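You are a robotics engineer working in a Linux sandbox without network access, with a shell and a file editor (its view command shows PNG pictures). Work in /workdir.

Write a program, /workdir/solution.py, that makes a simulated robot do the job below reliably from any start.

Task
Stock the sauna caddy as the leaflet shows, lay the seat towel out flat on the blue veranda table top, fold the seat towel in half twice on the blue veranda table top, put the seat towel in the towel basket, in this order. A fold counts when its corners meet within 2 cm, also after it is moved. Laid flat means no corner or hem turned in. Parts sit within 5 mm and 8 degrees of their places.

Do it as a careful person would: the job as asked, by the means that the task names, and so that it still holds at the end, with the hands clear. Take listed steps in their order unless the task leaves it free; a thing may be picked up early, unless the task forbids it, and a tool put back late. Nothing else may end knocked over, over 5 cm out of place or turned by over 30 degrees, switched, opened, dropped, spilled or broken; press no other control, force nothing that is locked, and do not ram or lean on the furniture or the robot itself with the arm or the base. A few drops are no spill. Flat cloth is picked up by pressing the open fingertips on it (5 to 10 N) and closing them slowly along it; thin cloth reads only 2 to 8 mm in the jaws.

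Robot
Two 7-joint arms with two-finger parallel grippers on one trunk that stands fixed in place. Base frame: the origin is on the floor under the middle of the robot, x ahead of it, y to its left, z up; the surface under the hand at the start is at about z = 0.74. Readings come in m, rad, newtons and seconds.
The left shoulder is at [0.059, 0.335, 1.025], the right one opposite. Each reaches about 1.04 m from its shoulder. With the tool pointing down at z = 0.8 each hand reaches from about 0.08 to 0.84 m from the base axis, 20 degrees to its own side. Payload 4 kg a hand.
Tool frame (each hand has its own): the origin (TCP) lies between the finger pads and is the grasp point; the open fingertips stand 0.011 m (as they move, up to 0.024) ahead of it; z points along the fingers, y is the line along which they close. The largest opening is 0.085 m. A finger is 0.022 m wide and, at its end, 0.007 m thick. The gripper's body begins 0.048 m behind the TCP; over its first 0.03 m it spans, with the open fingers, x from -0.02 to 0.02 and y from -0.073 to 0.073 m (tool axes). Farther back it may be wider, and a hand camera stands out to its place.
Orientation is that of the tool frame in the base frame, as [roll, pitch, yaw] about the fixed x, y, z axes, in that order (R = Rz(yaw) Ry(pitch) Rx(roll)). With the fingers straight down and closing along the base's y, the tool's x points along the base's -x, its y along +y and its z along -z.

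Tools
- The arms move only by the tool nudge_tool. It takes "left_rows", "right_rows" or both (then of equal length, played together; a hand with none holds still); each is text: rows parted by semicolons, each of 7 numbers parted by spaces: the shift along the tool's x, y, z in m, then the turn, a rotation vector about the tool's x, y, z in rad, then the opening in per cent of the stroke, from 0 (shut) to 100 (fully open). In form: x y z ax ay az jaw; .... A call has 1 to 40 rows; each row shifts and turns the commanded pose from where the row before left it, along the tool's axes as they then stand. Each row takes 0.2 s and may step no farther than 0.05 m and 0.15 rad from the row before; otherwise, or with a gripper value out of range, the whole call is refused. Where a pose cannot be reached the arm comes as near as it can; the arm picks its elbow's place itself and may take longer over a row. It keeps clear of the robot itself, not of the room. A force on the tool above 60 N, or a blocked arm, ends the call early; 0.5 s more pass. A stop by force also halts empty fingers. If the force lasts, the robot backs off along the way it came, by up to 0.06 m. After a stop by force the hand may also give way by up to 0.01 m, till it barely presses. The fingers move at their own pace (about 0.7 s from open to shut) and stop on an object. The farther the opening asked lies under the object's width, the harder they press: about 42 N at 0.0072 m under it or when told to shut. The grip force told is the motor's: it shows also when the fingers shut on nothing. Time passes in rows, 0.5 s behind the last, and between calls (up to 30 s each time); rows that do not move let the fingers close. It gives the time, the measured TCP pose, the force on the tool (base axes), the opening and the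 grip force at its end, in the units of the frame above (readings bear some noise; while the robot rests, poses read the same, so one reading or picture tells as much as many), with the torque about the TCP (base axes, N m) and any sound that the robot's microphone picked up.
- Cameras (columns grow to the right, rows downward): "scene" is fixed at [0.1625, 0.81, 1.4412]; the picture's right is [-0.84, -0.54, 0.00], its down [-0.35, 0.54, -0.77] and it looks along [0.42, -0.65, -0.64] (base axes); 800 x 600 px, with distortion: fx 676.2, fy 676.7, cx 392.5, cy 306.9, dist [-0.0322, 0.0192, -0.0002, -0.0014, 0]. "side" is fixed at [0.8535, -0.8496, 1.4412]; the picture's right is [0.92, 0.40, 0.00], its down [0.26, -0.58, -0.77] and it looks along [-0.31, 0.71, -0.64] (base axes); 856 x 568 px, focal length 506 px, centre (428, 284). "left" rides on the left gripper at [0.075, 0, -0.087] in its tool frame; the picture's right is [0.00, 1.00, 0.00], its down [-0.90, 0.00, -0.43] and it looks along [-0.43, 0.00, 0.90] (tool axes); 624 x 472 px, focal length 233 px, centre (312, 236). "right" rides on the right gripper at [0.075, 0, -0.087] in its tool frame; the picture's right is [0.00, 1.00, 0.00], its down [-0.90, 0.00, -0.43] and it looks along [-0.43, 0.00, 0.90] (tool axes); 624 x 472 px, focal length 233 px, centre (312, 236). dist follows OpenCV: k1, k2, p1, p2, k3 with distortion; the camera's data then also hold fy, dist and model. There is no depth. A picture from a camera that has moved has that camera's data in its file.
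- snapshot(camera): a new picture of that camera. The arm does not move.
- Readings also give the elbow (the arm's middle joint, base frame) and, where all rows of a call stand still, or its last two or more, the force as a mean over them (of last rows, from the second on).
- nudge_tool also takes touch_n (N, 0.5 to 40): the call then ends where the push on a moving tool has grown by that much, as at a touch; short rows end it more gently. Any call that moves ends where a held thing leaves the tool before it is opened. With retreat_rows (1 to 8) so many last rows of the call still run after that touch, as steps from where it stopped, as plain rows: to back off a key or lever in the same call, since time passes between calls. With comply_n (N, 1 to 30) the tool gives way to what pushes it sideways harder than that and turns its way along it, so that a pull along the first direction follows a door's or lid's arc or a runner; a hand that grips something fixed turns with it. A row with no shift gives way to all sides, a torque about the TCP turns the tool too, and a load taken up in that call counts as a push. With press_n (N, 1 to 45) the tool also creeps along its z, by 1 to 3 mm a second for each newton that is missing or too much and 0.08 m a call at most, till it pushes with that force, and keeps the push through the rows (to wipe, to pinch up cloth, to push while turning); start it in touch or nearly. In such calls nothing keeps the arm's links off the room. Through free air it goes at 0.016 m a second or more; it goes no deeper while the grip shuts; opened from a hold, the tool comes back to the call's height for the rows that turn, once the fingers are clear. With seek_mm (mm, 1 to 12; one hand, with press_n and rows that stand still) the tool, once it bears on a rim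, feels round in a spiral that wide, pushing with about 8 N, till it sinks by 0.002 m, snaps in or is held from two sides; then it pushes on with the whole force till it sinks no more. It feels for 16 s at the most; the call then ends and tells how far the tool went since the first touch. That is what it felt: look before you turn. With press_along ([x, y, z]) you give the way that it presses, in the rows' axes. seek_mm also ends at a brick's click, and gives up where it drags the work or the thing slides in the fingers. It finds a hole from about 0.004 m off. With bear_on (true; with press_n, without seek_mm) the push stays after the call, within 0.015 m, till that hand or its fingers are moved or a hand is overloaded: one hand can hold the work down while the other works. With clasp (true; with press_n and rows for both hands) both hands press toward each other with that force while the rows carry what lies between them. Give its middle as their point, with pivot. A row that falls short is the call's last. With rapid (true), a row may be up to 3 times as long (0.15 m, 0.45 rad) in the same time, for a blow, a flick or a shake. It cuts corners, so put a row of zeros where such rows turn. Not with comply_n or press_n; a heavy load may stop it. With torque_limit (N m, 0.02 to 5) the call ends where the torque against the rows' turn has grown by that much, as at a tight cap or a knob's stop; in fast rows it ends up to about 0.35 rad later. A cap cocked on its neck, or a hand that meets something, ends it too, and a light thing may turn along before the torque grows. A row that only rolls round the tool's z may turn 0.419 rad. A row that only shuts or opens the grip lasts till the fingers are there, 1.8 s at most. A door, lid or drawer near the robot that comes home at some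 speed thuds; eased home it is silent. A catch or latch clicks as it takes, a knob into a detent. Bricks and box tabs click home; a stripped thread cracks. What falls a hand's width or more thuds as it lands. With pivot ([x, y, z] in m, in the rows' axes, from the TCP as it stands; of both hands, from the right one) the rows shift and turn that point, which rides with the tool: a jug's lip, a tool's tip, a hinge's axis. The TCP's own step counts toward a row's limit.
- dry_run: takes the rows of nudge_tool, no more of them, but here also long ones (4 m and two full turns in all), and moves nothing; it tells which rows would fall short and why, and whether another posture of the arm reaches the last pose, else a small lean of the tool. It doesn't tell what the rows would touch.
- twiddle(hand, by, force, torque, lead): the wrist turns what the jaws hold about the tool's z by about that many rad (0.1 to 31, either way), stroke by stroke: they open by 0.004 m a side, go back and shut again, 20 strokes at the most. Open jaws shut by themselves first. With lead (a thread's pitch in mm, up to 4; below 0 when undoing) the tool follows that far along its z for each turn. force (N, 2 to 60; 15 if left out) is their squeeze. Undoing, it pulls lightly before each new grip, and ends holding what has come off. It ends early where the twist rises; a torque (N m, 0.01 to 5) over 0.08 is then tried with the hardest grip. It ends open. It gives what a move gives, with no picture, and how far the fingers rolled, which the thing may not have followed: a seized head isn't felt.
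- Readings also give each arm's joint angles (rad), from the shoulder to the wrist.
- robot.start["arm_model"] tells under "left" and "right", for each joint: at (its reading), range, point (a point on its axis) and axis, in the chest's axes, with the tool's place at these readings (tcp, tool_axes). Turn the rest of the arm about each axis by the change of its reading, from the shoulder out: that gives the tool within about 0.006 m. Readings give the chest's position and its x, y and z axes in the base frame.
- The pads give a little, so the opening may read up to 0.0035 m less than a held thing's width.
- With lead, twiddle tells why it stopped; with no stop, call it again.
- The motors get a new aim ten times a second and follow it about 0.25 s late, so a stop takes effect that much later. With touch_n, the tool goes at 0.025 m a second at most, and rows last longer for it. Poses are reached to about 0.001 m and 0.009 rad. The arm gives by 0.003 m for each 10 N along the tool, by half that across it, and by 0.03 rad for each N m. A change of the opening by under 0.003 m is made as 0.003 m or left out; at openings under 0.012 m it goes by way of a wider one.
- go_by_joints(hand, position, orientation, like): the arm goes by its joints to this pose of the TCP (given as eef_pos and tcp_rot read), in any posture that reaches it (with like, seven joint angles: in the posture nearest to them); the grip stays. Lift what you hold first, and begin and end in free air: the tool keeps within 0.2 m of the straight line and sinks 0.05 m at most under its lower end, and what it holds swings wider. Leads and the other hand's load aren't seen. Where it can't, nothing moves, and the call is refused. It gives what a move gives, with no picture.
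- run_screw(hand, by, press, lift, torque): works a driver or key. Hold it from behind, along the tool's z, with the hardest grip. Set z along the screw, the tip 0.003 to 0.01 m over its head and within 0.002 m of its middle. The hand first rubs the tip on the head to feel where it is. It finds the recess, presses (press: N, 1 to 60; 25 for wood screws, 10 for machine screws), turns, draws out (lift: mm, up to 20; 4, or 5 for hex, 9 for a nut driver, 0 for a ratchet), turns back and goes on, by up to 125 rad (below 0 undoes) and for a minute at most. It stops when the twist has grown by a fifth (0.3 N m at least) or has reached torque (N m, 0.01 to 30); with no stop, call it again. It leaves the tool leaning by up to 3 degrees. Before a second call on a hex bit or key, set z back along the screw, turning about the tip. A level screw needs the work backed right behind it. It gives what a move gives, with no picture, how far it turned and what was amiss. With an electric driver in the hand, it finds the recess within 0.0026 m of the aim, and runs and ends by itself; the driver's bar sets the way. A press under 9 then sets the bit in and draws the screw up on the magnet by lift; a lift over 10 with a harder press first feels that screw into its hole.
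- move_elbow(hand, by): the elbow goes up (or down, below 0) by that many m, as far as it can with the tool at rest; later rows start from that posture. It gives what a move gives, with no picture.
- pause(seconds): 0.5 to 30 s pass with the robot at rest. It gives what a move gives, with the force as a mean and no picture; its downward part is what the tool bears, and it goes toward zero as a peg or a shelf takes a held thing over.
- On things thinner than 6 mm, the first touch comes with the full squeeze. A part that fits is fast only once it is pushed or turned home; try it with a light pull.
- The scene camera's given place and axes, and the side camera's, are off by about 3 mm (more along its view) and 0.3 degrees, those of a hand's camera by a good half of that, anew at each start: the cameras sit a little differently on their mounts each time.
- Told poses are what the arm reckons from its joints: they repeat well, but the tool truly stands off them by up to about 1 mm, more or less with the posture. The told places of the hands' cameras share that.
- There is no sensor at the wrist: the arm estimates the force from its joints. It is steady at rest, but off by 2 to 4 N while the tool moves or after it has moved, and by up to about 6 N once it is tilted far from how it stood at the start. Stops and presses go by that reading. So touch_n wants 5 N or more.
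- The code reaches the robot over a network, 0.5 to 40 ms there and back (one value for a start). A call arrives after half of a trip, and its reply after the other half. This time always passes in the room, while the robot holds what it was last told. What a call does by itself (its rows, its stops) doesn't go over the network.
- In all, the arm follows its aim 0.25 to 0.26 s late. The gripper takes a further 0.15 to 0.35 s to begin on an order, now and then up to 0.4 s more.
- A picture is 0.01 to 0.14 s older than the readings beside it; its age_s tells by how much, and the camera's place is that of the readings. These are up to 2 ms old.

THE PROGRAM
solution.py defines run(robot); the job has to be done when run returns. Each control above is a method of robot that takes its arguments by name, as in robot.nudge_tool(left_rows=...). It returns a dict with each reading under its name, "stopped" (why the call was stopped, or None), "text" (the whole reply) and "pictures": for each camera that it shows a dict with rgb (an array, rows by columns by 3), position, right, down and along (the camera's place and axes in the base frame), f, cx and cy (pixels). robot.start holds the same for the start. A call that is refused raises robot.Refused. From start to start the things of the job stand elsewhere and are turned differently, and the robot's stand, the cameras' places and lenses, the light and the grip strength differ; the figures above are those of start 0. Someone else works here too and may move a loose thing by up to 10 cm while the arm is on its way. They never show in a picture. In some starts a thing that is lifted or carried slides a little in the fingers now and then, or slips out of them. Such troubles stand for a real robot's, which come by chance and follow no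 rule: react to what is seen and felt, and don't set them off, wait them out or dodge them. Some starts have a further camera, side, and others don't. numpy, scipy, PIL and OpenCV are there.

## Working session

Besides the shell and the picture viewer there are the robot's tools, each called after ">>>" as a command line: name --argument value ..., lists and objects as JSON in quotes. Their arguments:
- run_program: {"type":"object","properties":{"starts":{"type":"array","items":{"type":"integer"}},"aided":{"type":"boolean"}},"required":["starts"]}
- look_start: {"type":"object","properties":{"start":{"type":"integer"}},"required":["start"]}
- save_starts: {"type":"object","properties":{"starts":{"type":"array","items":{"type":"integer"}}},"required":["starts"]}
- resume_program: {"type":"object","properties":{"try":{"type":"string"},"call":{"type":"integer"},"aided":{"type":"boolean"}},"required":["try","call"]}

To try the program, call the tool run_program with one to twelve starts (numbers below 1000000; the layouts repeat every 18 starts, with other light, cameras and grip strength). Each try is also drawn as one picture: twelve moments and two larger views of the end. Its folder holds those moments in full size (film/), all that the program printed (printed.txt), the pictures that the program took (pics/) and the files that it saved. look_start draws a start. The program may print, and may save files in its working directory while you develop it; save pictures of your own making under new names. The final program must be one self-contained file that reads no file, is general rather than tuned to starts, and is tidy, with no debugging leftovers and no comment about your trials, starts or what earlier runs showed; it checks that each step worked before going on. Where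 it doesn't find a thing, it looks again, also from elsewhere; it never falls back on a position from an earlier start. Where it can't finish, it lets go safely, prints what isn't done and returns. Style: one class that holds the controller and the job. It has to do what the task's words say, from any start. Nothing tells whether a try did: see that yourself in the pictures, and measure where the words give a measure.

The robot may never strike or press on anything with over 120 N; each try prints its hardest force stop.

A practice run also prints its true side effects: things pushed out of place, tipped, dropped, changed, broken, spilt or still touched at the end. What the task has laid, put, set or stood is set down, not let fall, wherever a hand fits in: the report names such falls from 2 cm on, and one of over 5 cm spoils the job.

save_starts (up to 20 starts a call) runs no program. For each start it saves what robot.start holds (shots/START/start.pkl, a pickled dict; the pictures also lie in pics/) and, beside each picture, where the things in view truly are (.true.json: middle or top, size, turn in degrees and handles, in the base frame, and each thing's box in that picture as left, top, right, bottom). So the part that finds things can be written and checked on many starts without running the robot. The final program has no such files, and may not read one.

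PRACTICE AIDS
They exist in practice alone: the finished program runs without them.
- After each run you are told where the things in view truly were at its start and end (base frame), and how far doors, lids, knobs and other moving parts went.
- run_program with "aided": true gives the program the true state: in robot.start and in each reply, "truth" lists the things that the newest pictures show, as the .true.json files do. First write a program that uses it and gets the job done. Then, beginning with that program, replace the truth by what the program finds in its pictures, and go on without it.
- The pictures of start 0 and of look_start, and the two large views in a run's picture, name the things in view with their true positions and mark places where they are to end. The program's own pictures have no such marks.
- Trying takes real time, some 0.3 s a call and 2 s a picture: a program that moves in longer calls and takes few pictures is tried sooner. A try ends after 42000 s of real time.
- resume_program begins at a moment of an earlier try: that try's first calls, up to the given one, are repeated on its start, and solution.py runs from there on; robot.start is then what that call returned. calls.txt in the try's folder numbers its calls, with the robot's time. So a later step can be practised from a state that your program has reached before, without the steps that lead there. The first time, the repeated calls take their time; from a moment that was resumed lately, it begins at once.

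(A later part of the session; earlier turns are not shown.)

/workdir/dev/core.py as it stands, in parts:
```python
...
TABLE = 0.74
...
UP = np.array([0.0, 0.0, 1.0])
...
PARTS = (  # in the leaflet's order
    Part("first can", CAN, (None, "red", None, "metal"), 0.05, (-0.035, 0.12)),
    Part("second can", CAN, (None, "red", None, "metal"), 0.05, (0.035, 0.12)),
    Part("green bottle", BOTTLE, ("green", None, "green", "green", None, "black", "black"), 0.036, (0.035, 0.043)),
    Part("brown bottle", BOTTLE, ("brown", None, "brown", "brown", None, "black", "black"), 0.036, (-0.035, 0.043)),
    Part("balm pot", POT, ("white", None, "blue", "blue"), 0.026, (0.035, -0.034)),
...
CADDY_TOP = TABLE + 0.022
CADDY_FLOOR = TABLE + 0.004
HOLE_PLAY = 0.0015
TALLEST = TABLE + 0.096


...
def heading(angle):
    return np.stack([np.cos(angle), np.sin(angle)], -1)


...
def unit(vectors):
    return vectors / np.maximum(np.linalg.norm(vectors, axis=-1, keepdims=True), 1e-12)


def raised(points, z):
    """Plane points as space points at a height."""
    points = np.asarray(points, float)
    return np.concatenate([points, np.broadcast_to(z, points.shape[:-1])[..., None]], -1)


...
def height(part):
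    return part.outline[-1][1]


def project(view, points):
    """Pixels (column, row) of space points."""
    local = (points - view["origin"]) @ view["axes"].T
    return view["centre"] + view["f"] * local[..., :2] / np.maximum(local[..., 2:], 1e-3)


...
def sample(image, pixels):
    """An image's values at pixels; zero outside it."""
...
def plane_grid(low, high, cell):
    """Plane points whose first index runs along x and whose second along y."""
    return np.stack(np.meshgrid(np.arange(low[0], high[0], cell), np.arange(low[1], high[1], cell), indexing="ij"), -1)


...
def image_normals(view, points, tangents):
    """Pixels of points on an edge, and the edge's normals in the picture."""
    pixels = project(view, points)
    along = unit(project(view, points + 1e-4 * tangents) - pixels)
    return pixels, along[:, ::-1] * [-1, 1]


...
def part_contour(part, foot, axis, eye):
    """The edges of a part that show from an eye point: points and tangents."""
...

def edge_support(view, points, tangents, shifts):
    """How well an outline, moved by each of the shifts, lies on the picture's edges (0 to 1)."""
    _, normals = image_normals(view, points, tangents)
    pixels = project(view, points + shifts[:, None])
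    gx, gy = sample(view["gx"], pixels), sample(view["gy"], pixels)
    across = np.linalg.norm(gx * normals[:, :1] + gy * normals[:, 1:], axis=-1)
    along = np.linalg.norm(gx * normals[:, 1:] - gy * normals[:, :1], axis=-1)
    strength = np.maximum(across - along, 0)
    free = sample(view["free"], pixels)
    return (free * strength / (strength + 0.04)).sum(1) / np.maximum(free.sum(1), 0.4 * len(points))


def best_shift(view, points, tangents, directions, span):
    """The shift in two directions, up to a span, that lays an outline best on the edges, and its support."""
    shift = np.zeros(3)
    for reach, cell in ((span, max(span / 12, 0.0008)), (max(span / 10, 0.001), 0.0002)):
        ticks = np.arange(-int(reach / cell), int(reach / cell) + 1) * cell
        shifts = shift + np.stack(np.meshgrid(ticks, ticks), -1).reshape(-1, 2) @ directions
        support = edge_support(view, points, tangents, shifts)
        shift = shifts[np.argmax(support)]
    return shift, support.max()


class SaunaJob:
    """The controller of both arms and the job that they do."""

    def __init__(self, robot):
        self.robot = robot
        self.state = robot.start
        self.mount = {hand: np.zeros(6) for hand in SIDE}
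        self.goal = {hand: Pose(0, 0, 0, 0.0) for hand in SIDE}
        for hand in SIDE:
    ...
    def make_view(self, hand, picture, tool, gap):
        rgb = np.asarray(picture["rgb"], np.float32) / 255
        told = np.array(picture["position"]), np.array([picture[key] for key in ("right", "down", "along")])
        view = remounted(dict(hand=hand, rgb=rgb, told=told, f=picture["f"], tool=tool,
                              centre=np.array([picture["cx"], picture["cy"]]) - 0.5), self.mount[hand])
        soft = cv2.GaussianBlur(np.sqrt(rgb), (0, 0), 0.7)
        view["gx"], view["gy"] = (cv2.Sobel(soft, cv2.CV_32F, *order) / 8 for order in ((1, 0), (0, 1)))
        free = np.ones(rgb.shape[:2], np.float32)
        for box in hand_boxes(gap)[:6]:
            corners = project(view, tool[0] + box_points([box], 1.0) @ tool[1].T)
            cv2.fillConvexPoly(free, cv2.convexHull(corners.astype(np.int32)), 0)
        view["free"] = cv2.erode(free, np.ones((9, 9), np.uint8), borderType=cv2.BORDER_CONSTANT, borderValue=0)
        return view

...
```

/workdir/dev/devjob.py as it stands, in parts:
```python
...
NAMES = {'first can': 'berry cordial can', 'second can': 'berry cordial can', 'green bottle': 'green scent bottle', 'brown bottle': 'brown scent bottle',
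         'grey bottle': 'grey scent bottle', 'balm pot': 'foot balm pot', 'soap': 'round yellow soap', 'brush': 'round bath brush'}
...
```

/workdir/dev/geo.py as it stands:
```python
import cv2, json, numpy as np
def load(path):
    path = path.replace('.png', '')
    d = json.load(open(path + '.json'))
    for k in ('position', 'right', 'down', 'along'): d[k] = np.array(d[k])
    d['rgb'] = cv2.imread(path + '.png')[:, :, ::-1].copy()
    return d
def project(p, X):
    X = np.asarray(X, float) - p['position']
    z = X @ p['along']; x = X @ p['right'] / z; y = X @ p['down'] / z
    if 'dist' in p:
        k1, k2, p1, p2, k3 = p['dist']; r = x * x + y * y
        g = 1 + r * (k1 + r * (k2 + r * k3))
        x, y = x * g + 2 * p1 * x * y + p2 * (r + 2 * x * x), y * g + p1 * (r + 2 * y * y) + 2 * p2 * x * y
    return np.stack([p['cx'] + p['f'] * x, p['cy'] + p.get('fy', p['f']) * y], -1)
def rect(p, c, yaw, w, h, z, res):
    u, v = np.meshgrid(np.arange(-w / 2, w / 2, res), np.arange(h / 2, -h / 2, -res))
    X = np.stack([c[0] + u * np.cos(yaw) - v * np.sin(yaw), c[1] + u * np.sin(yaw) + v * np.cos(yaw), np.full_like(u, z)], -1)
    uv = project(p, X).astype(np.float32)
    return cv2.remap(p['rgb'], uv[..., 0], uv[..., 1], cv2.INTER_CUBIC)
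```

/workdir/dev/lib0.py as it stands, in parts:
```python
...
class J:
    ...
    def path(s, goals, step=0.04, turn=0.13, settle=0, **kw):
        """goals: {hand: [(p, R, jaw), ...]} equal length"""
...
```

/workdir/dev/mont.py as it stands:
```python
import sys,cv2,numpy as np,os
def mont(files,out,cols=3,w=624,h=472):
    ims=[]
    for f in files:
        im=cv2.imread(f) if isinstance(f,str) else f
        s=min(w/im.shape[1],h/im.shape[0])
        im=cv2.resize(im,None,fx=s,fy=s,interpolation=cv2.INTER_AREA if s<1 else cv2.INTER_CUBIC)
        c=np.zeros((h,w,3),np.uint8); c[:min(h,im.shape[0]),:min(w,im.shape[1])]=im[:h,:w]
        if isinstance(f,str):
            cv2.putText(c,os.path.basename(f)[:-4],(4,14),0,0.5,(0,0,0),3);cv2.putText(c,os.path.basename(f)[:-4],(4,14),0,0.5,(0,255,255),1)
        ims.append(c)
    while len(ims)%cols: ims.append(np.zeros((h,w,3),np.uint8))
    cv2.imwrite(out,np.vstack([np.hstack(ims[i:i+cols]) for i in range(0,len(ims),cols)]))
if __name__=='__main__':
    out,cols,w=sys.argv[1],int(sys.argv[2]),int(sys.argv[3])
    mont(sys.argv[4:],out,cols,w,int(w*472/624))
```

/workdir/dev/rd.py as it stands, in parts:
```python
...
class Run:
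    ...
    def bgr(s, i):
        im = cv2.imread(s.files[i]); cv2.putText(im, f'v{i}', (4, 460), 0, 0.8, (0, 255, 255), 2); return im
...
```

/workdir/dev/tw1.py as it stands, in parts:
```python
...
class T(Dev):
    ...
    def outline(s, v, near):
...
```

```bash
cd /workdir/dev; python3 - <<'E'
import re
s = open('core.py').read()
s = s.replace('CADDY_FLOOR = TABLE + 0.004', 'CADDY_FLOOR = TABLE + 0.008')
s = s.replace('''TALLEST = TABLE + 0.096
''', '''TALLEST = TABLE + 0.1
LEAFLET = (0.181, 0.42, 0.265)  # depth, width and height of the leaning sheet
BASKET = (0.275, 0.225, 0.04)

# Colours as the middle and the spread of log(red / green), log(blue / green) and log(brightness).
COLOURS = {
    "table": ((-0.42, 0.26, -0.7), (0.14, 0.09, 0.6)), "black": ((0.06, -0.03, -1.45), (0.14, 0.12, 0.4)),
    "blue": ((-0.42, 0.41, -0.22), (0.15, 0.09, 0.25)), "brown": ((0.37, -0.28, -1.2), (0.14, 0.2, 0.4)),
    "green": ((-0.53, -0.42, -1.1), (0.16, 0.18, 0.45)), "grey": ((-0.02, 0.03, -0.8), (0.09, 0.08, 0.35)),
    "metal": ((0.32, -0.3, -0.55), (0.18, 0.24, 0.35)), "red": ((1.1, 0.27, -0.7), (0.35, 0.16, 0.4)),
    "white": ((0.02, -0.03, -0.45), (0.08, 0.08, 0.45)), "wood": ((0.33, -0.5, -0.3), (0.08, 0.11, 0.4)),
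    "yellow": ((0.07, -0.52, -0.2), (0.09, 0.2, 0.3)),
}
''')
s = s.replace('''def edge_support(view''', '''def likeness(view, colour):
    """How much each pixel looks like a colour rather than like the table or anything else (0 to 1)."""
    def density(name):
        middle, spread = np.float32(COLOURS[name])
        return np.exp(-0.5 * np.sum(((view["tint"] - middle) / spread) ** 2, axis=-1))

    if colour not in view:
        view[colour] = density(colour) / (density(colour) + (colour != "table") * density("table") + 0.05)
    return view[colour]


def part_skin(part):
    """Spots on a part: colour, radius, angle from the viewer's side, height, outward and upward normal."""
    spots = [(part.colours[-1], 0.65 * part.outline[-1][0], angle, height(part), 0.0, 1.0) for angle in range(6)]
    for (r0, h0), (r1, h1), colour in zip(part.outline, part.outline[1:], part.colours):
        length = np.hypot(r1 - r0, h1 - h0)
        for share in ((0.5,) if length < 0.02 else (0.2, 0.5, 0.8)) if colour else ():
            spots += [(colour, r0 + share * (r1 - r0), angle, h0 + share * (h1 - h0), (h1 - h0) / length, (r0 - r1) / length)
                      for angle in (-0.8, 0.0, 0.8)]
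    return spots


def colour_match(views, part, feet):
    """How well the pictures show a part's colours where it would stand on each of the feet (0 to 1)."""
    total, weights = 0.0, 0.0
    for view in views:
        toward = view["origin"] - feet
        azimuth, toward = np.arctan2(toward[..., 1], toward[..., 0]), unit(toward)
        for colour, r, angle, h, outward, upward in part_skin(part):
            out = heading(azimuth + angle)
            pixels = project(view, feet + raised(r * out, h))
            facing = np.maximum(np.sum(raised(outward * out, upward) * toward, axis=-1) - 0.15, 0)
            weight = facing * sample(view["free"], pixels) * (0.3 if colour in ("black", "metal") else 1.0)
            total, weights = total + weight * sample(likeness(view, colour), pixels), weights + weight
    return total / (weights + 1.0)


def peaks(image, count, spacing):
    """Indices of an image's highest local maxima."""
    image = np.float32(image)
    found = np.argwhere(image == cv2.dilate(image, np.ones((2 * spacing + 1,) * 2, np.uint8)))
    return [tuple(index) for index in found[np.argsort(-image[tuple(found.T)])[:count]]]


def edge_support(view''')
a = s.index('def edge_support('); b = s.index('class SaunaJob')
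s = s[:a] + '''def edge_support(view, points, tangents, shifts):
    """How much of an outline, moved by each of the shifts, lies on the picture's edges, and how much is in view."""
    _, normals = image_normals(view, points, tangents)
    pixels = project(view, points + shifts[:, None])
    gx, gy = sample(view["gx"], pixels), sample(view["gy"], pixels)
    across = np.linalg.norm(gx * normals[:, :1] + gy * normals[:, 1:], axis=-1)
    along = np.linalg.norm(gx * normals[:, 1:] - gy * normals[:, :1], axis=-1)
    strength = np.maximum(across - along, 0)
    free = sample(view["free"], pixels)
    return np.mean(free * strength / (strength + 0.04), axis=1), free.mean(1)


def locate_part(views, part, foot, span):
    """Lay an upright part's outline on the pictures' edges, up to a span from a foot. Returns foot and support."""
    for reach, cell in ((span, max(span / 12, 0.001)), (max(span / 10, 0.001), 0.00025)):
        shifts = raised(plane_grid((-reach, -reach), (reach + cell / 2,) * 2, cell).reshape(-1, 2), 0.0)
        on_edges, in_view = np.sum([edge_support(view, *part_contour(part, foot, UP, view["origin"]), shifts)
                                    for view in views], axis=0)
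        support = on_edges / np.maximum(in_view, 0.4 * len(views))
        foot = foot + shifts[np.argmax(support)]
    return foot, support.max()


''' + s[b:]
s = s.replace('''        free = np.ones(rgb.shape[:2], np.float32)
''', '''        logs = np.log(soft ** 2 + 0.02)
        view["tint"] = np.dstack([logs[..., 0] - logs[..., 1], logs[..., 2] - logs[..., 1], logs.max(-1)])
        free = np.ones(rgb.shape[:2], np.float32)
''')
open('core.py', 'w').write(s)
E
cat > t7.py <<'E'
from rd import *
from devjob import NAMES
import time
def cands(views, parts, low, high):
    feet = raised(plane_grid(low, high, 0.005), TABLE); out = []
    for part in parts:
        m = np.float32(colour_match(views, part, feet))
        m -= cv2.GaussianBlur(m, (0, 0), 8)
        for idx in peaks(m, 6, 4):
            foot, sup = locate_part(views, part, feet[idx], 0.008)
            col = float(colour_match(views, part, foot[None])[0])
            out.append((sup * col, part, foot, sup, col, m[idx]))
    return out
for d in sorted(glob.glob('/workdir/runs/006_*')):
    run = Run(d); views = [run.view(i) for i in (1, 2, 3)]; t0 = time.time()
    C = cands(views, PARTS[1:], (0.2, -0.2), (0.85, 0.7)); line = []
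    T = [t for v in views for t in v['meta']['truth']]
    for p in PARTS[1:]:
        tr = {tuple(t['centre'][:2]) for t in T if t['name'] == NAMES[p.name]}
        good = [max([c for c in C if c[1] == p and np.linalg.norm(c[2][:2] - q) < 0.005], key=lambda c: c[0], default=(0,0,0,0,0)) for q in tr]
        bad = max([c for c in C if c[1] == p and all(np.linalg.norm(c[2][:2] - q) > 0.02 for q in tr)], key=lambda c: c[0])
        g = min(good, key=lambda c: c[0])
        line.append(f'{p.name[:5]} {g[3]:.2f}x{g[4]:.2f}|{bad[3]:.2f}x{bad[4]:.2f}')
    print(d[-7:], round(time.time() - t0), ' '.join(line))
E
python3 t7.py
```

```text
_start0 3 secon 0.54x0.78|0.17x0.65 green 0.54x0.81|0.52x0.25 brown 0.52x0.70|0.21x0.73 balm  0.52x0.73|0.29x0.37 grey  0.53x0.86|0.21x0.67 soap 0.71x0.81|0.38x0.66 brush 0.52x0.85|0.26x0.69
_start1 4 secon 0.46x0.66|0.17x0.49 green 0.50x0.78|0.48x0.25 brown 0.52x0.67|0.18x0.41 balm  0.51x0.65|0.24x0.41 grey  0.48x0.79|0.44x0.37 soap 0.71x0.75|0.25x0.77 brush 0.51x0.85|0.29x0.76
start10 4 secon 0.50x0.74|0.37x0.39 green 0.48x0.77|0.47x0.33 brown 0.47x0.74|0.30x0.58 balm  0.55x0.70|0.18x0.38 grey  0.47x0.80|0.17x0.71 soap 0.72x0.80|0.63x0.44 brush 0.52x0.88|0.26x0.76
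start13 4 secon 0.57x0.69|0.22x0.33 green 0.53x0.77|0.54x0.28 brown 0.50x0.74|0.15x0.64 balm  0.58x0.73|0.18x0.19 grey  0.54x0.70|0.20x0.72 soap 0.64x0.74|0.24x0.62 brush 0.56x0.88|0.28x0.77
start15 3 secon 0.53x0.57|0.15x0.62 green 0.35x0.59|0.46x0.22 brown 0.46x0.57|0.24x0.62 balm  0.51x0.66|0.21x0.57 grey  0.44x0.73|0.21x0.72 soap 0.70x0.75|0.18x0.70 brush 0.46x0.82|0.25x0.71
start16 3 secon 0.51x0.66|0.30x0.47 green 0.51x0.71|0.48x0.29 brown 0.48x0.72|0.30x0.39 balm  0.58x0.69|0.21x0.52 grey  0.51x0.70|0.48x0.36 soap 0.72x0.75|0.59x0.52 brush 0.54x0.70|0.24x0.69
_start2 4 secon 0.46x0.71|0.28x0.46 green 0.47x0.76|0.49x0.26 brown 0.49x0.76|0.41x0.44 balm  0.00x0.00|0.11x0.44 grey  0.49x0.77|0.13x0.68 soap 0.70x0.75|0.26x0.63 brush 0.54x0.80|0.30x0.52
_start3 4 secon 0.00x0.00|0.29x0.42 green 0.50x0.78|0.51x0.33 brown 0.51x0.69|0.33x0.57 balm  0.55x0.49|0.27x0.37 grey  0.52x0.82|0.47x0.40 soap 0.77x0.83|0.56x0.52 brush 0.52x0.84|0.30x0.72
_start6 3 secon 0.45x0.60|0.21x0.28 green 0.46x0.70|0.56x0.36 brown 0.56x0.69|0.53x0.37 balm  0.00x0.00|0.25x0.50 grey  0.53x0.73|0.56x0.37 soap 0.64x0.37|0.20x0.78 brush 0.00x0.00|0.26x0.64
_start9 3 secon 0.55x0.74|0.22x0.35 green 0.52x0.80|0.48x0.32 brown 0.44x0.68|0.48x0.48 balm  0.58x0.68|0.24x0.47 grey  0.48x0.77|0.28x0.55 soap 0.75x0.83|0.26x0.68 brush 0.52x0.88|0.24x0.78
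```

```bash
cd /workdir/dev; python3 - <<'E'
s = open('core.py').read()
s = s.replace('''def peaks(image''', '''def ring_match(views, part, grid, cell):
    """How well the pictures show a part's top and widest rim as circles round each point of a grid."""
    total, weights = 0.0, 0.0
    for r, h in {part.outline[-1], max(part.outline)}:
        patch = plane_grid((-20 * cell,) * 2, (20.5 * cell,) * 2, cell)
        ring = np.exp(-0.5 * ((np.linalg.norm(patch, axis=-1) - r) / (0.6 * cell)) ** 2)
        ring, double = np.float32(ring / ring.sum()), np.float32(2 * np.arctan2(patch[..., 1], patch[..., 0]))
        for view in views:
            pixels = project(view, raised(grid, TABLE + h))
            gx, gy = np.gradient(sample(view["soft"], pixels), axis=(0, 1))
            free = sample(view["free"], pixels)
            scale = free / (np.sum(gx * gx + gy * gy, axis=-1) + 0.03 ** 2)
            total = total + (cv2.filter2D(scale * np.sum(gx * gx - gy * gy, axis=-1), -1, ring * np.cos(double))
                             + cv2.filter2D(scale * np.sum(2 * gx * gy, axis=-1), -1, ring * np.sin(double)))
            weights = weights + cv2.filter2D(free, -1, ring)
    return total / (weights + 1.0)


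def peaks(image''')
s = s.replace('''        soft = cv2.GaussianBlur(np.sqrt(rgb), (0, 0), 0.7)
''', '''        soft = view["soft"] = cv2.GaussianBlur(np.sqrt(rgb), (0, 0), 0.7)
''')
s = s.replace('''    return [tuple(index) for index in found[np.argsort(-image[tuple(found.T)])[:count]]]''', '''    return tuple(found[np.argsort(-image[tuple(found.T)])[:count]].T)''')
s = s.replace('''            weight = facing * sample(view["free"], pixels) * (0.3 if colour in ("black", "metal") else 1.0)
''', '''            weight = facing * sample(view["free"], pixels) * (0.3 if colour in ("black", "metal") else 1.0)
            weight = weight * (sample(view["rgb"], pixels).min(-1) < 0.8)  # glare tells nothing
''')
open('core.py', 'w').write(s)
s = open('t7.py').read()
a = s.index('def cands'); b = s.index('for d in')
s = s[:a] + '''def cands(views, parts, low, high):
    grid = plane_grid(low, high, 0.002); out = []
    for part in parts:
        rings = ring_match(views, part, grid, 0.002); best = peaks(rings, 80, 5)
        feet = raised(grid[best], TABLE)
        merit = rings[best] * (0.15 + colour_match(views, part, feet))
        for k, foot in enumerate(feet[np.argsort(-merit)[:5]]):
            foot, sup = locate_part(views, part, foot, 0.005)
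            col = float(colour_match(views, part, foot[None])[0])
            out.append((sup * col, part, foot, sup, col, k))
    return out
''' + s[b:].replace("(0,0,0,0,0)","(0,0,0,0,0,9)").replace("{g[4]:.2f}|","{g[4]:.2f}#{g[5]}|")
open('t7.py', 'w').write(s)
E
python3 t7.py
```

```text
_start0 4 secon 0.54x0.78#0|0.26x0.24 green 0.54x0.81#0|0.52x0.25 brown 0.52x0.70#0|0.53x0.31 balm  0.52x0.73#0|0.27x0.27 grey  0.53x0.86#0|0.52x0.39 soap 0.71x0.81#0|0.36x0.58 brush 0.52x0.85#0|0.32x0.75
_start1 4 secon 0.46x0.70#1|0.18x0.38 green 0.50x0.78#0|0.48x0.25 brown 0.52x0.67#0|0.48x0.35 balm  0.51x0.65#0|0.23x0.47 grey  0.48x0.79#0|0.52x0.38 soap 0.71x0.75#0|0.36x0.57 brush 0.51x0.85#0|0.29x0.76
start10 3 secon 0.50x0.74#0|0.37x0.37 green 0.48x0.77#0|0.47x0.33 brown 0.47x0.74#0|0.47x0.38 balm  0.55x0.70#0|0.31x0.33 grey  0.47x0.80#0|0.47x0.29 soap 0.72x0.80#0|0.63x0.44 brush 0.52x0.88#0|0.29x0.77
start13 4 secon 0.57x0.77#0|0.21x0.37 green 0.53x0.77#0|0.54x0.28 brown 0.50x0.74#0|0.54x0.47 balm  0.58x0.73#0|0.32x0.21 grey  0.54x0.70#0|0.50x0.36 soap 0.64x0.74#0|0.32x0.63 brush 0.56x0.88#0|0.28x0.81
start15 4 secon 0.53x0.57#1|0.22x0.40 green 0.35x0.59#0|0.44x0.24 brown 0.46x0.57#0|0.27x0.82 balm  0.51x0.66#0|0.21x0.53 grey  0.44x0.73#0|0.27x0.72 soap 0.70x0.75#0|0.30x0.47 brush 0.46x0.82#0|0.28x0.68
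start16 4 secon 0.51x0.68#1|0.29x0.39 green 0.51x0.71#0|0.48x0.29 brown 0.48x0.72#0|0.51x0.26 balm  0.58x0.69#0|0.33x0.46 grey  0.51x0.70#0|0.48x0.36 soap 0.72x0.75#0|0.59x0.53 brush 0.54x0.70#0|0.26x0.70
_start2 4 secon 0.46x0.71#1|0.25x0.41 green 0.47x0.76#0|0.49x0.26 brown 0.49x0.76#0|0.49x0.43 balm  0.50x0.15#0|0.27x0.28 grey  0.49x0.77#0|0.49x0.36 soap 0.70x0.75#0|0.33x0.65 brush 0.54x0.80#0|0.36x0.80
_start3 4 secon 0.61x0.21#1|0.34x0.41 green 0.50x0.78#0|0.51x0.33 brown 0.51x0.69#0|0.33x0.57 balm  0.55x0.49#0|0.21x0.43 grey  0.52x0.82#0|0.51x0.41 soap 0.77x0.83#0|0.57x0.52 brush 0.52x0.84#0|0.30x0.73
_start6 4 secon 0.45x0.60#1|0.21x0.37 green 0.46x0.70#0|0.56x0.36 brown 0.56x0.69#0|0.53x0.37 balm  0.50x0.12#0|0.26x0.34 grey  0.53x0.73#0|0.56x0.37 soap 0.00x0.00#9|0.49x0.53 brush 0.00x0.00#9|0.26x0.68
_start9 4 secon 0.55x0.74#1|0.29x0.37 green 0.52x0.80#0|0.48x0.32 brown 0.44x0.68#0|0.48x0.48 balm  0.58x0.68#0|0.31x0.18 grey  0.48x0.77#0|0.44x0.34 soap 0.75x0.83#0|0.30x0.60 brush 0.52x0.88#0|0.37x0.79
```

```bash
cd /workdir/dev; python3 - <<'E'
from rd import *
from devjob import NAMES
for d,names in (('006_start6',('soap','brush','balm pot')),('006_start2',('balm pot',))):
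  run = Run(d); views = [run.view(i) for i in (1, 2, 3)]
  grid = plane_grid((0.2, -0.2), (0.85, 0.7), 0.002)
  for p in PARTS:
    if p.name not in names: continue
    tr = {tuple(t['centre'][:2]) for v in views for t in v['meta']['truth'] if t['name'] == NAMES[p.name]}
    rings = ring_match(views, p, grid, 0.002); best = peaks(rings, 80, 5)
    for q in tr:
        f = raised(np.array(q), TABLE); k = np.argmin(np.linalg.norm(grid[best]-q,axis=1))
        print(p.name, q, k, grid[best][k], rings[best][k], rings[best][0], locate_part(views, p, f, 0.005), [round(float(colour_match([v], p, f[None])[0]),2) for v in views], [sample(v['rgb'],project(v,f[None]+UP*height(p)))[0].round(2) for v in views])
E
```

```text
balm pot (0.291, 0.272) 1 [0.29 0.27] 0.42585707 0.5249694 (array([0.2892, 0.2695, 0.74  ]), np.float64(0.502179964887493)) [0.07, 0.18, 0.0] [array([0.63, 0.79, 0.96], dtype=float32), array([0.55, 0.71, 0.93], dtype=float32), array([0., 0., 0.], dtype=float32)]
soap (0.266, 0.156) 0 [0.266 0.154] 0.65806866 0.65806866 (array([0.2652, 0.1535, 0.74  ]), np.float64(0.6530293767691338)) [0.06, 0.05, 0.0] [array([0.96, 0.96, 0.91], dtype=float32), array([0.93, 0.94, 0.91], dtype=float32), array([0., 0., 0.], dtype=float32)]
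brush (0.615, 0.046) 0 [0.616 0.042] 0.4955362 0.4955362 (array([0.6168, 0.0413, 0.74  ]), np.float64(0.49329242451007993)) [0.7, 0.62, 0.71] [array([0.53, 0.37, 0.21], dtype=float32), array([0.5 , 0.35, 0.19], dtype=float32), array([0.55, 0.38, 0.22], dtype=float32)]
balm pot (0.278, 0.171) 1 [0.28  0.172] 0.48874345 0.5786615 (array([0.2795, 0.172 , 0.74  ]), np.float64(0.4967214748932271)) [0.22, 0.05, 0.0] [array([0.5 , 0.6 , 0.78], dtype=float32), array([0.66, 0.72, 0.86], dtype=float32), array([0., 0., 0.], dtype=float32)]
```

```bash
cd /workdir/dev; python3 - <<'E'
s = open('core.py').read()
s = s.replace("    return total / (weights + 1.0)\n\n\ndef ring_match", "    return (total + 0.3) / (weights + 1.0)\n\n\ndef ring_match")
s = s.replace('''class SaunaJob:''', '''def rim(corners, count):
    """Points along a flat outline's sides, away from its corners, and directions that lead inward."""
    points, inward = [], []
    for a, b, c in zip(corners, np.roll(corners, -1, 0), np.roll(corners, -2, 0)):
        shares = np.linspace(0.12, 0.88, count)[:, None]
        points.append(a + shares * (b - a))
        inward.append(unit(c - b) + 0 * shares)
    return np.vstack(points), np.vstack(inward)


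def fit_outline(views, shade, corners, low, high):
    """The frame (x, y, yaw) between two bounds in which a light rectangle stands out best, and how well."""
    points, inward = rim(np.array(corners), 6)
    images = [shade(view["soft"]) for view in views]
    for cell in (0.012, 0.004, 0.0015):
        shifts = raised(plane_grid(low, high, cell).reshape(-1, 1, 2), 0.0)
        best = (-1.0, None)
        for yaw in np.arange(low[2], high[2], 5 * cell):
            turn = Rotation.from_rotvec(yaw * UP).as_matrix()
            total, weights = 0.0, 0.0
            for view, image in zip(views, images):
                inner, outer = (project(view, shifts + (points + way * (cell + 0.001) * inward) @ turn.T) for way in (1, -1))
                free = sample(view["free"], inner) * sample(view["free"], outer)
                total = total + np.sum(free * np.tanh(10 * (sample(image, inner) - sample(image, outer))), axis=1)
                weights = weights + free.sum(1)
            merit = total / (weights + 3.0 * len(views))
            if merit.max() > best[0]:
                best = merit.max(), np.r_[shifts[np.argmax(merit), 0, :2], yaw]
        low, high = (best[1] + way * cell * np.array([1.2, 1.2, 6]) for way in (-1, 1))
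    return best[1], best[0]


def find_leaflet(views):
    depth, width, top = LEAFLET
    corners = [(0, -width / 2, TABLE), (depth, -width / 2, TABLE + top), (depth, width / 2, TABLE + top), (0, width / 2, TABLE)]
    return fit_outline(views, lambda soft: soft.min(-1), corners, (0.5, -0.1, -0.4), (0.95, 0.7, 0.4))


def find_basket(views, low=(0.3, -0.65, -0.8), high=(0.8, -0.1, 0.8)):
    corners = np.array([(-0.5, -0.5, 1), (0.5, -0.5, 1), (0.5, 0.5, 1), (-0.5, 0.5, 1)]) * BASKET + TABLE * UP
    return fit_outline(views, lambda soft: soft[..., 0] - 0.5 * soft[..., 2], corners, low, high)


class SaunaJob:''')
open('core.py', 'w').write(s)
E
cat > t8.py <<'E'
from rd import *
import time
for d in sorted(glob.glob('/workdir/runs/006_*')):
    run = Run(d); views = [run.view(i) for i in (1, 2, 3)]; t0 = time.time()
    T = {t['name']: t for i in range(8) for t in run.meta[i]['truth'] if 'centre' in t}
    f, m = find_leaflet(views); t = T['sauna caddy leaflet']; yaw = np.radians(t['yaw'] + 90)
    e = (f - np.r_[t['centre'][:2] - 0.0965 * heading(yaw), yaw])
    t1 = time.time()
    b, mb = find_basket([run.view(0)]); t = T['towel basket']
    print(d[-7:], round(t1 - t0), e.round(3), round(m, 2), round(time.time() - t1), (b - np.r_[t['centre'][:2], np.radians(t['yaw'] + 90)]).round(3), round(mb, 2))
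E
python3 t8.py
```

```text
_start0 0 [ 0.003 -0.003  0.019] 0.62 0 [-0.007  0.003 -0.006] 0.76Traceback (most recent call last):
  File "/workdir/dev/t8.py", line 9, in <module>
    b, mb = find_basket([run.view(0)]); t = T['towel basket']
                                            ~^^^^^^^^^^^^^^^^
KeyError: 'towel basket'
```

```bash
cd /workdir/dev; python3 - <<'E'
s=open('t8.py').read()
s=s.replace("    f, m =","""    import json
    for fn in glob.glob('/workdir/shots/%s/pics/*.true.json' % d.split('start')[1]):
        q = json.load(open(fn)); q = q if isinstance(q, list) else q['things']
        T.update({t['name']: t for t in q if 'centre' in t})
    f, m =""")
open('t8.py','w').write(s)
E
python3 t8.py; python3 - <<'E'
import sys; sys.path.insert(0,'/workdir/dev')
from rd import *
mont([Run(f'006_start{s}').bgr(0) for s in (0,1,3,6,10,15)],'/workdir/v/a.png',3,624,472)
E
```

```text
_start0 0 [ 0.003 -0.003  0.019] 0.62 0 [-0.007  0.003 -0.006] 0.76
_start1 0 [-0.    -0.001  0.009] 0.65 0 [-0.005  0.005  0.009] 0.65
start10 0 [ 0.002 -0.008  0.016] 0.6 0 [-0.005 -0.001  0.002] 0.86
start13 0 [ 0.002 -0.002 -0.008] 0.56 0 [-0.002  0.004  0.004] 0.85
start15 0 [ 0.002 -0.002  0.001] 0.59 0 [-0.007 -0.001 -0.009] 0.66
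start16 0 [0.001 0.008 0.004] 0.58 0 [0.001 0.007 0.002] 0.81
_start2 0 [0.    0.001 0.007] 0.5 0 [0.001 0.002 0.014] 0.81
_start3 0 [ 0.005 -0.003 -0.018] 0.68 0 [-0.001  0.003 -0.006] 0.87
_start6 0 [ 0.002 -0.003 -0.001] 0.64 0 [0.001 0.002 0.009] 0.73
_start9 0 [ 0.004 -0.     0.024] 0.67 0 [-0.003  0.002  0.004] 0.87
```

View /workdir/v/a.png

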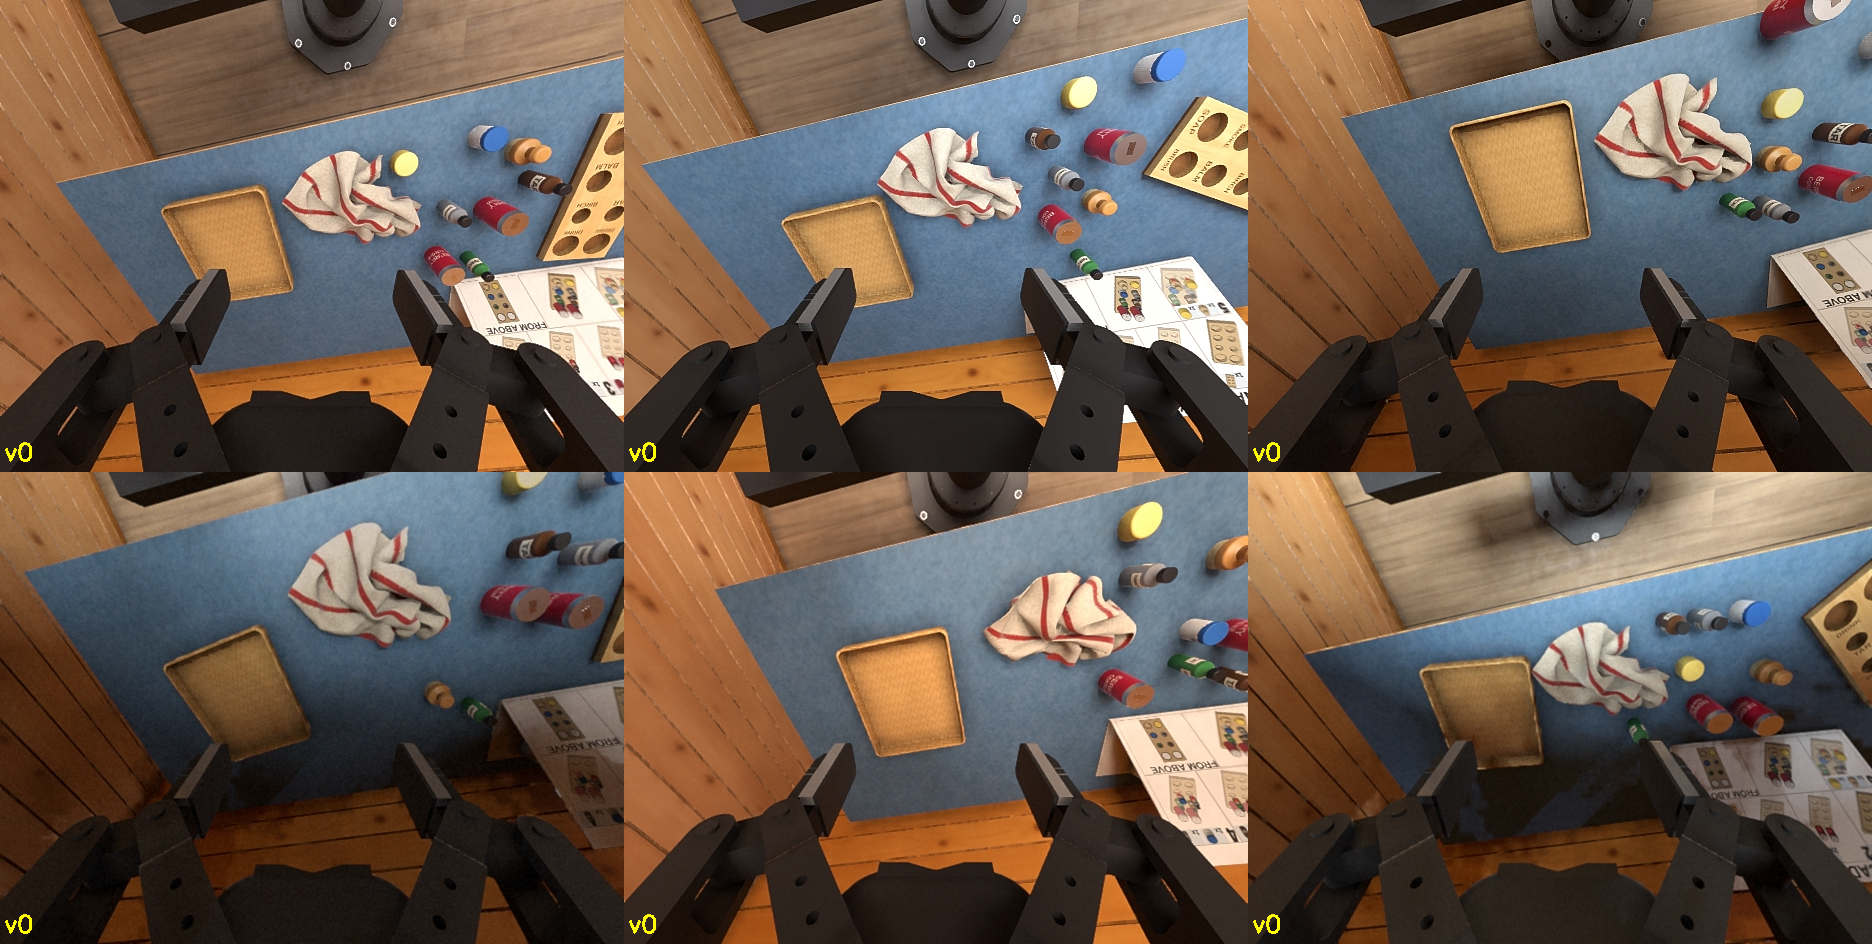

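```bash
cd /workdir; grep -B4 -A6 "left the tool" runs/006_start13/log.txt | cut -c1-150; python3 - <<'E'
import sys,pickle; sys.path.insert(0,'/workdir/dev')
import core
from core import *
s=pickle.load(open('/workdir/shots/0/start.pkl','rb'))
for j in s['arm_model']['left']['joints'] if 'joints' in s['arm_model']['left'] else [s['arm_model']['left']]: print(j)
E
```

```text
[110 v42 t128 r144] after [0.2 0.2 0. ] 0.68
[112 v43 t131 r147] hover grey bottle [0.321 0.067 0.799 1.702 0.    0.    0.05 ] [ 0.9 -0.2  0. ] 0.49
[115 v44 t135 r150] low [0.2 1.4 0. ] 0.44 [0.7 0.1 0.7]
[116 v44 t137 r152] shut 0.0333 19.3
  [117] STOP stopped in row 3 (left hand): the held thing left the tool; the commanded pose is now the measured one
[118 v45 t138 r154] lifted 0.0285 [10.2 -0.   8.6] 0.1
[120 v46 t142 r157] above 0.0285 [-2.4 -0.   4.8] 0.13 [-0.   0.1  0.4] 0.75
[120 v46 t142 r157] FAILED
[126 v48 t151 r165] hover grey bottle [0.322 0.067 0.799 0.262 0.    0.    0.05 ] [0.6 0.2 0. ] 0.53
[129 v49 t155 r170] low [1.  0.2 0. ] 0.43 [-0.1  0.5  0.1]
[130 v49 t156 r171] shut 0.0337 18.7
{'at': [-0.12619, 0.42185, -0.56933, 1.4556, 0.22899, 1.33064, 2.68397], 'range': [[-3.05433, 3.05433], [-2.19911, 2.19911], [-3.05433, 3.05433], [0.03491, 2.53073], [-3.05433, 3.05433], [-2.04204, 2.04204], [-3.05433, 3.05433]], 'point': [[0.06, 0.33, -0.1284], [0.0593, 0.3353, 0.0], [0.144, 0.3525, 0.1919], [0.227, 0.3576, 0.3853], [0.4062, 0.2625, 0.3371], [0.4984, 0.2168, 0.3119], [0.4983, 0.2166, 0.1445]], 'axis': [[0.0, 0.0, -1.0], [-0.1259, 0.992, 0.0], [0.4062, 0.0516, 0.9123], [0.3818, 0.8975, -0.2207], [0.8714, -0.4292, -0.2378], [0.4418, 0.8971, -0.0003], [0.0, -0.0003, -1.0]], 'slides': [False, False, False, False, False, False, False], 'tcp': [0.4983, 0.2166, 0.0024], 'tool_axes': [[-1.0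, -0.0001, 0.0], [-0.0001, 1.0, -0.0003], [0.0, -0.0003, -1.0]]}
```

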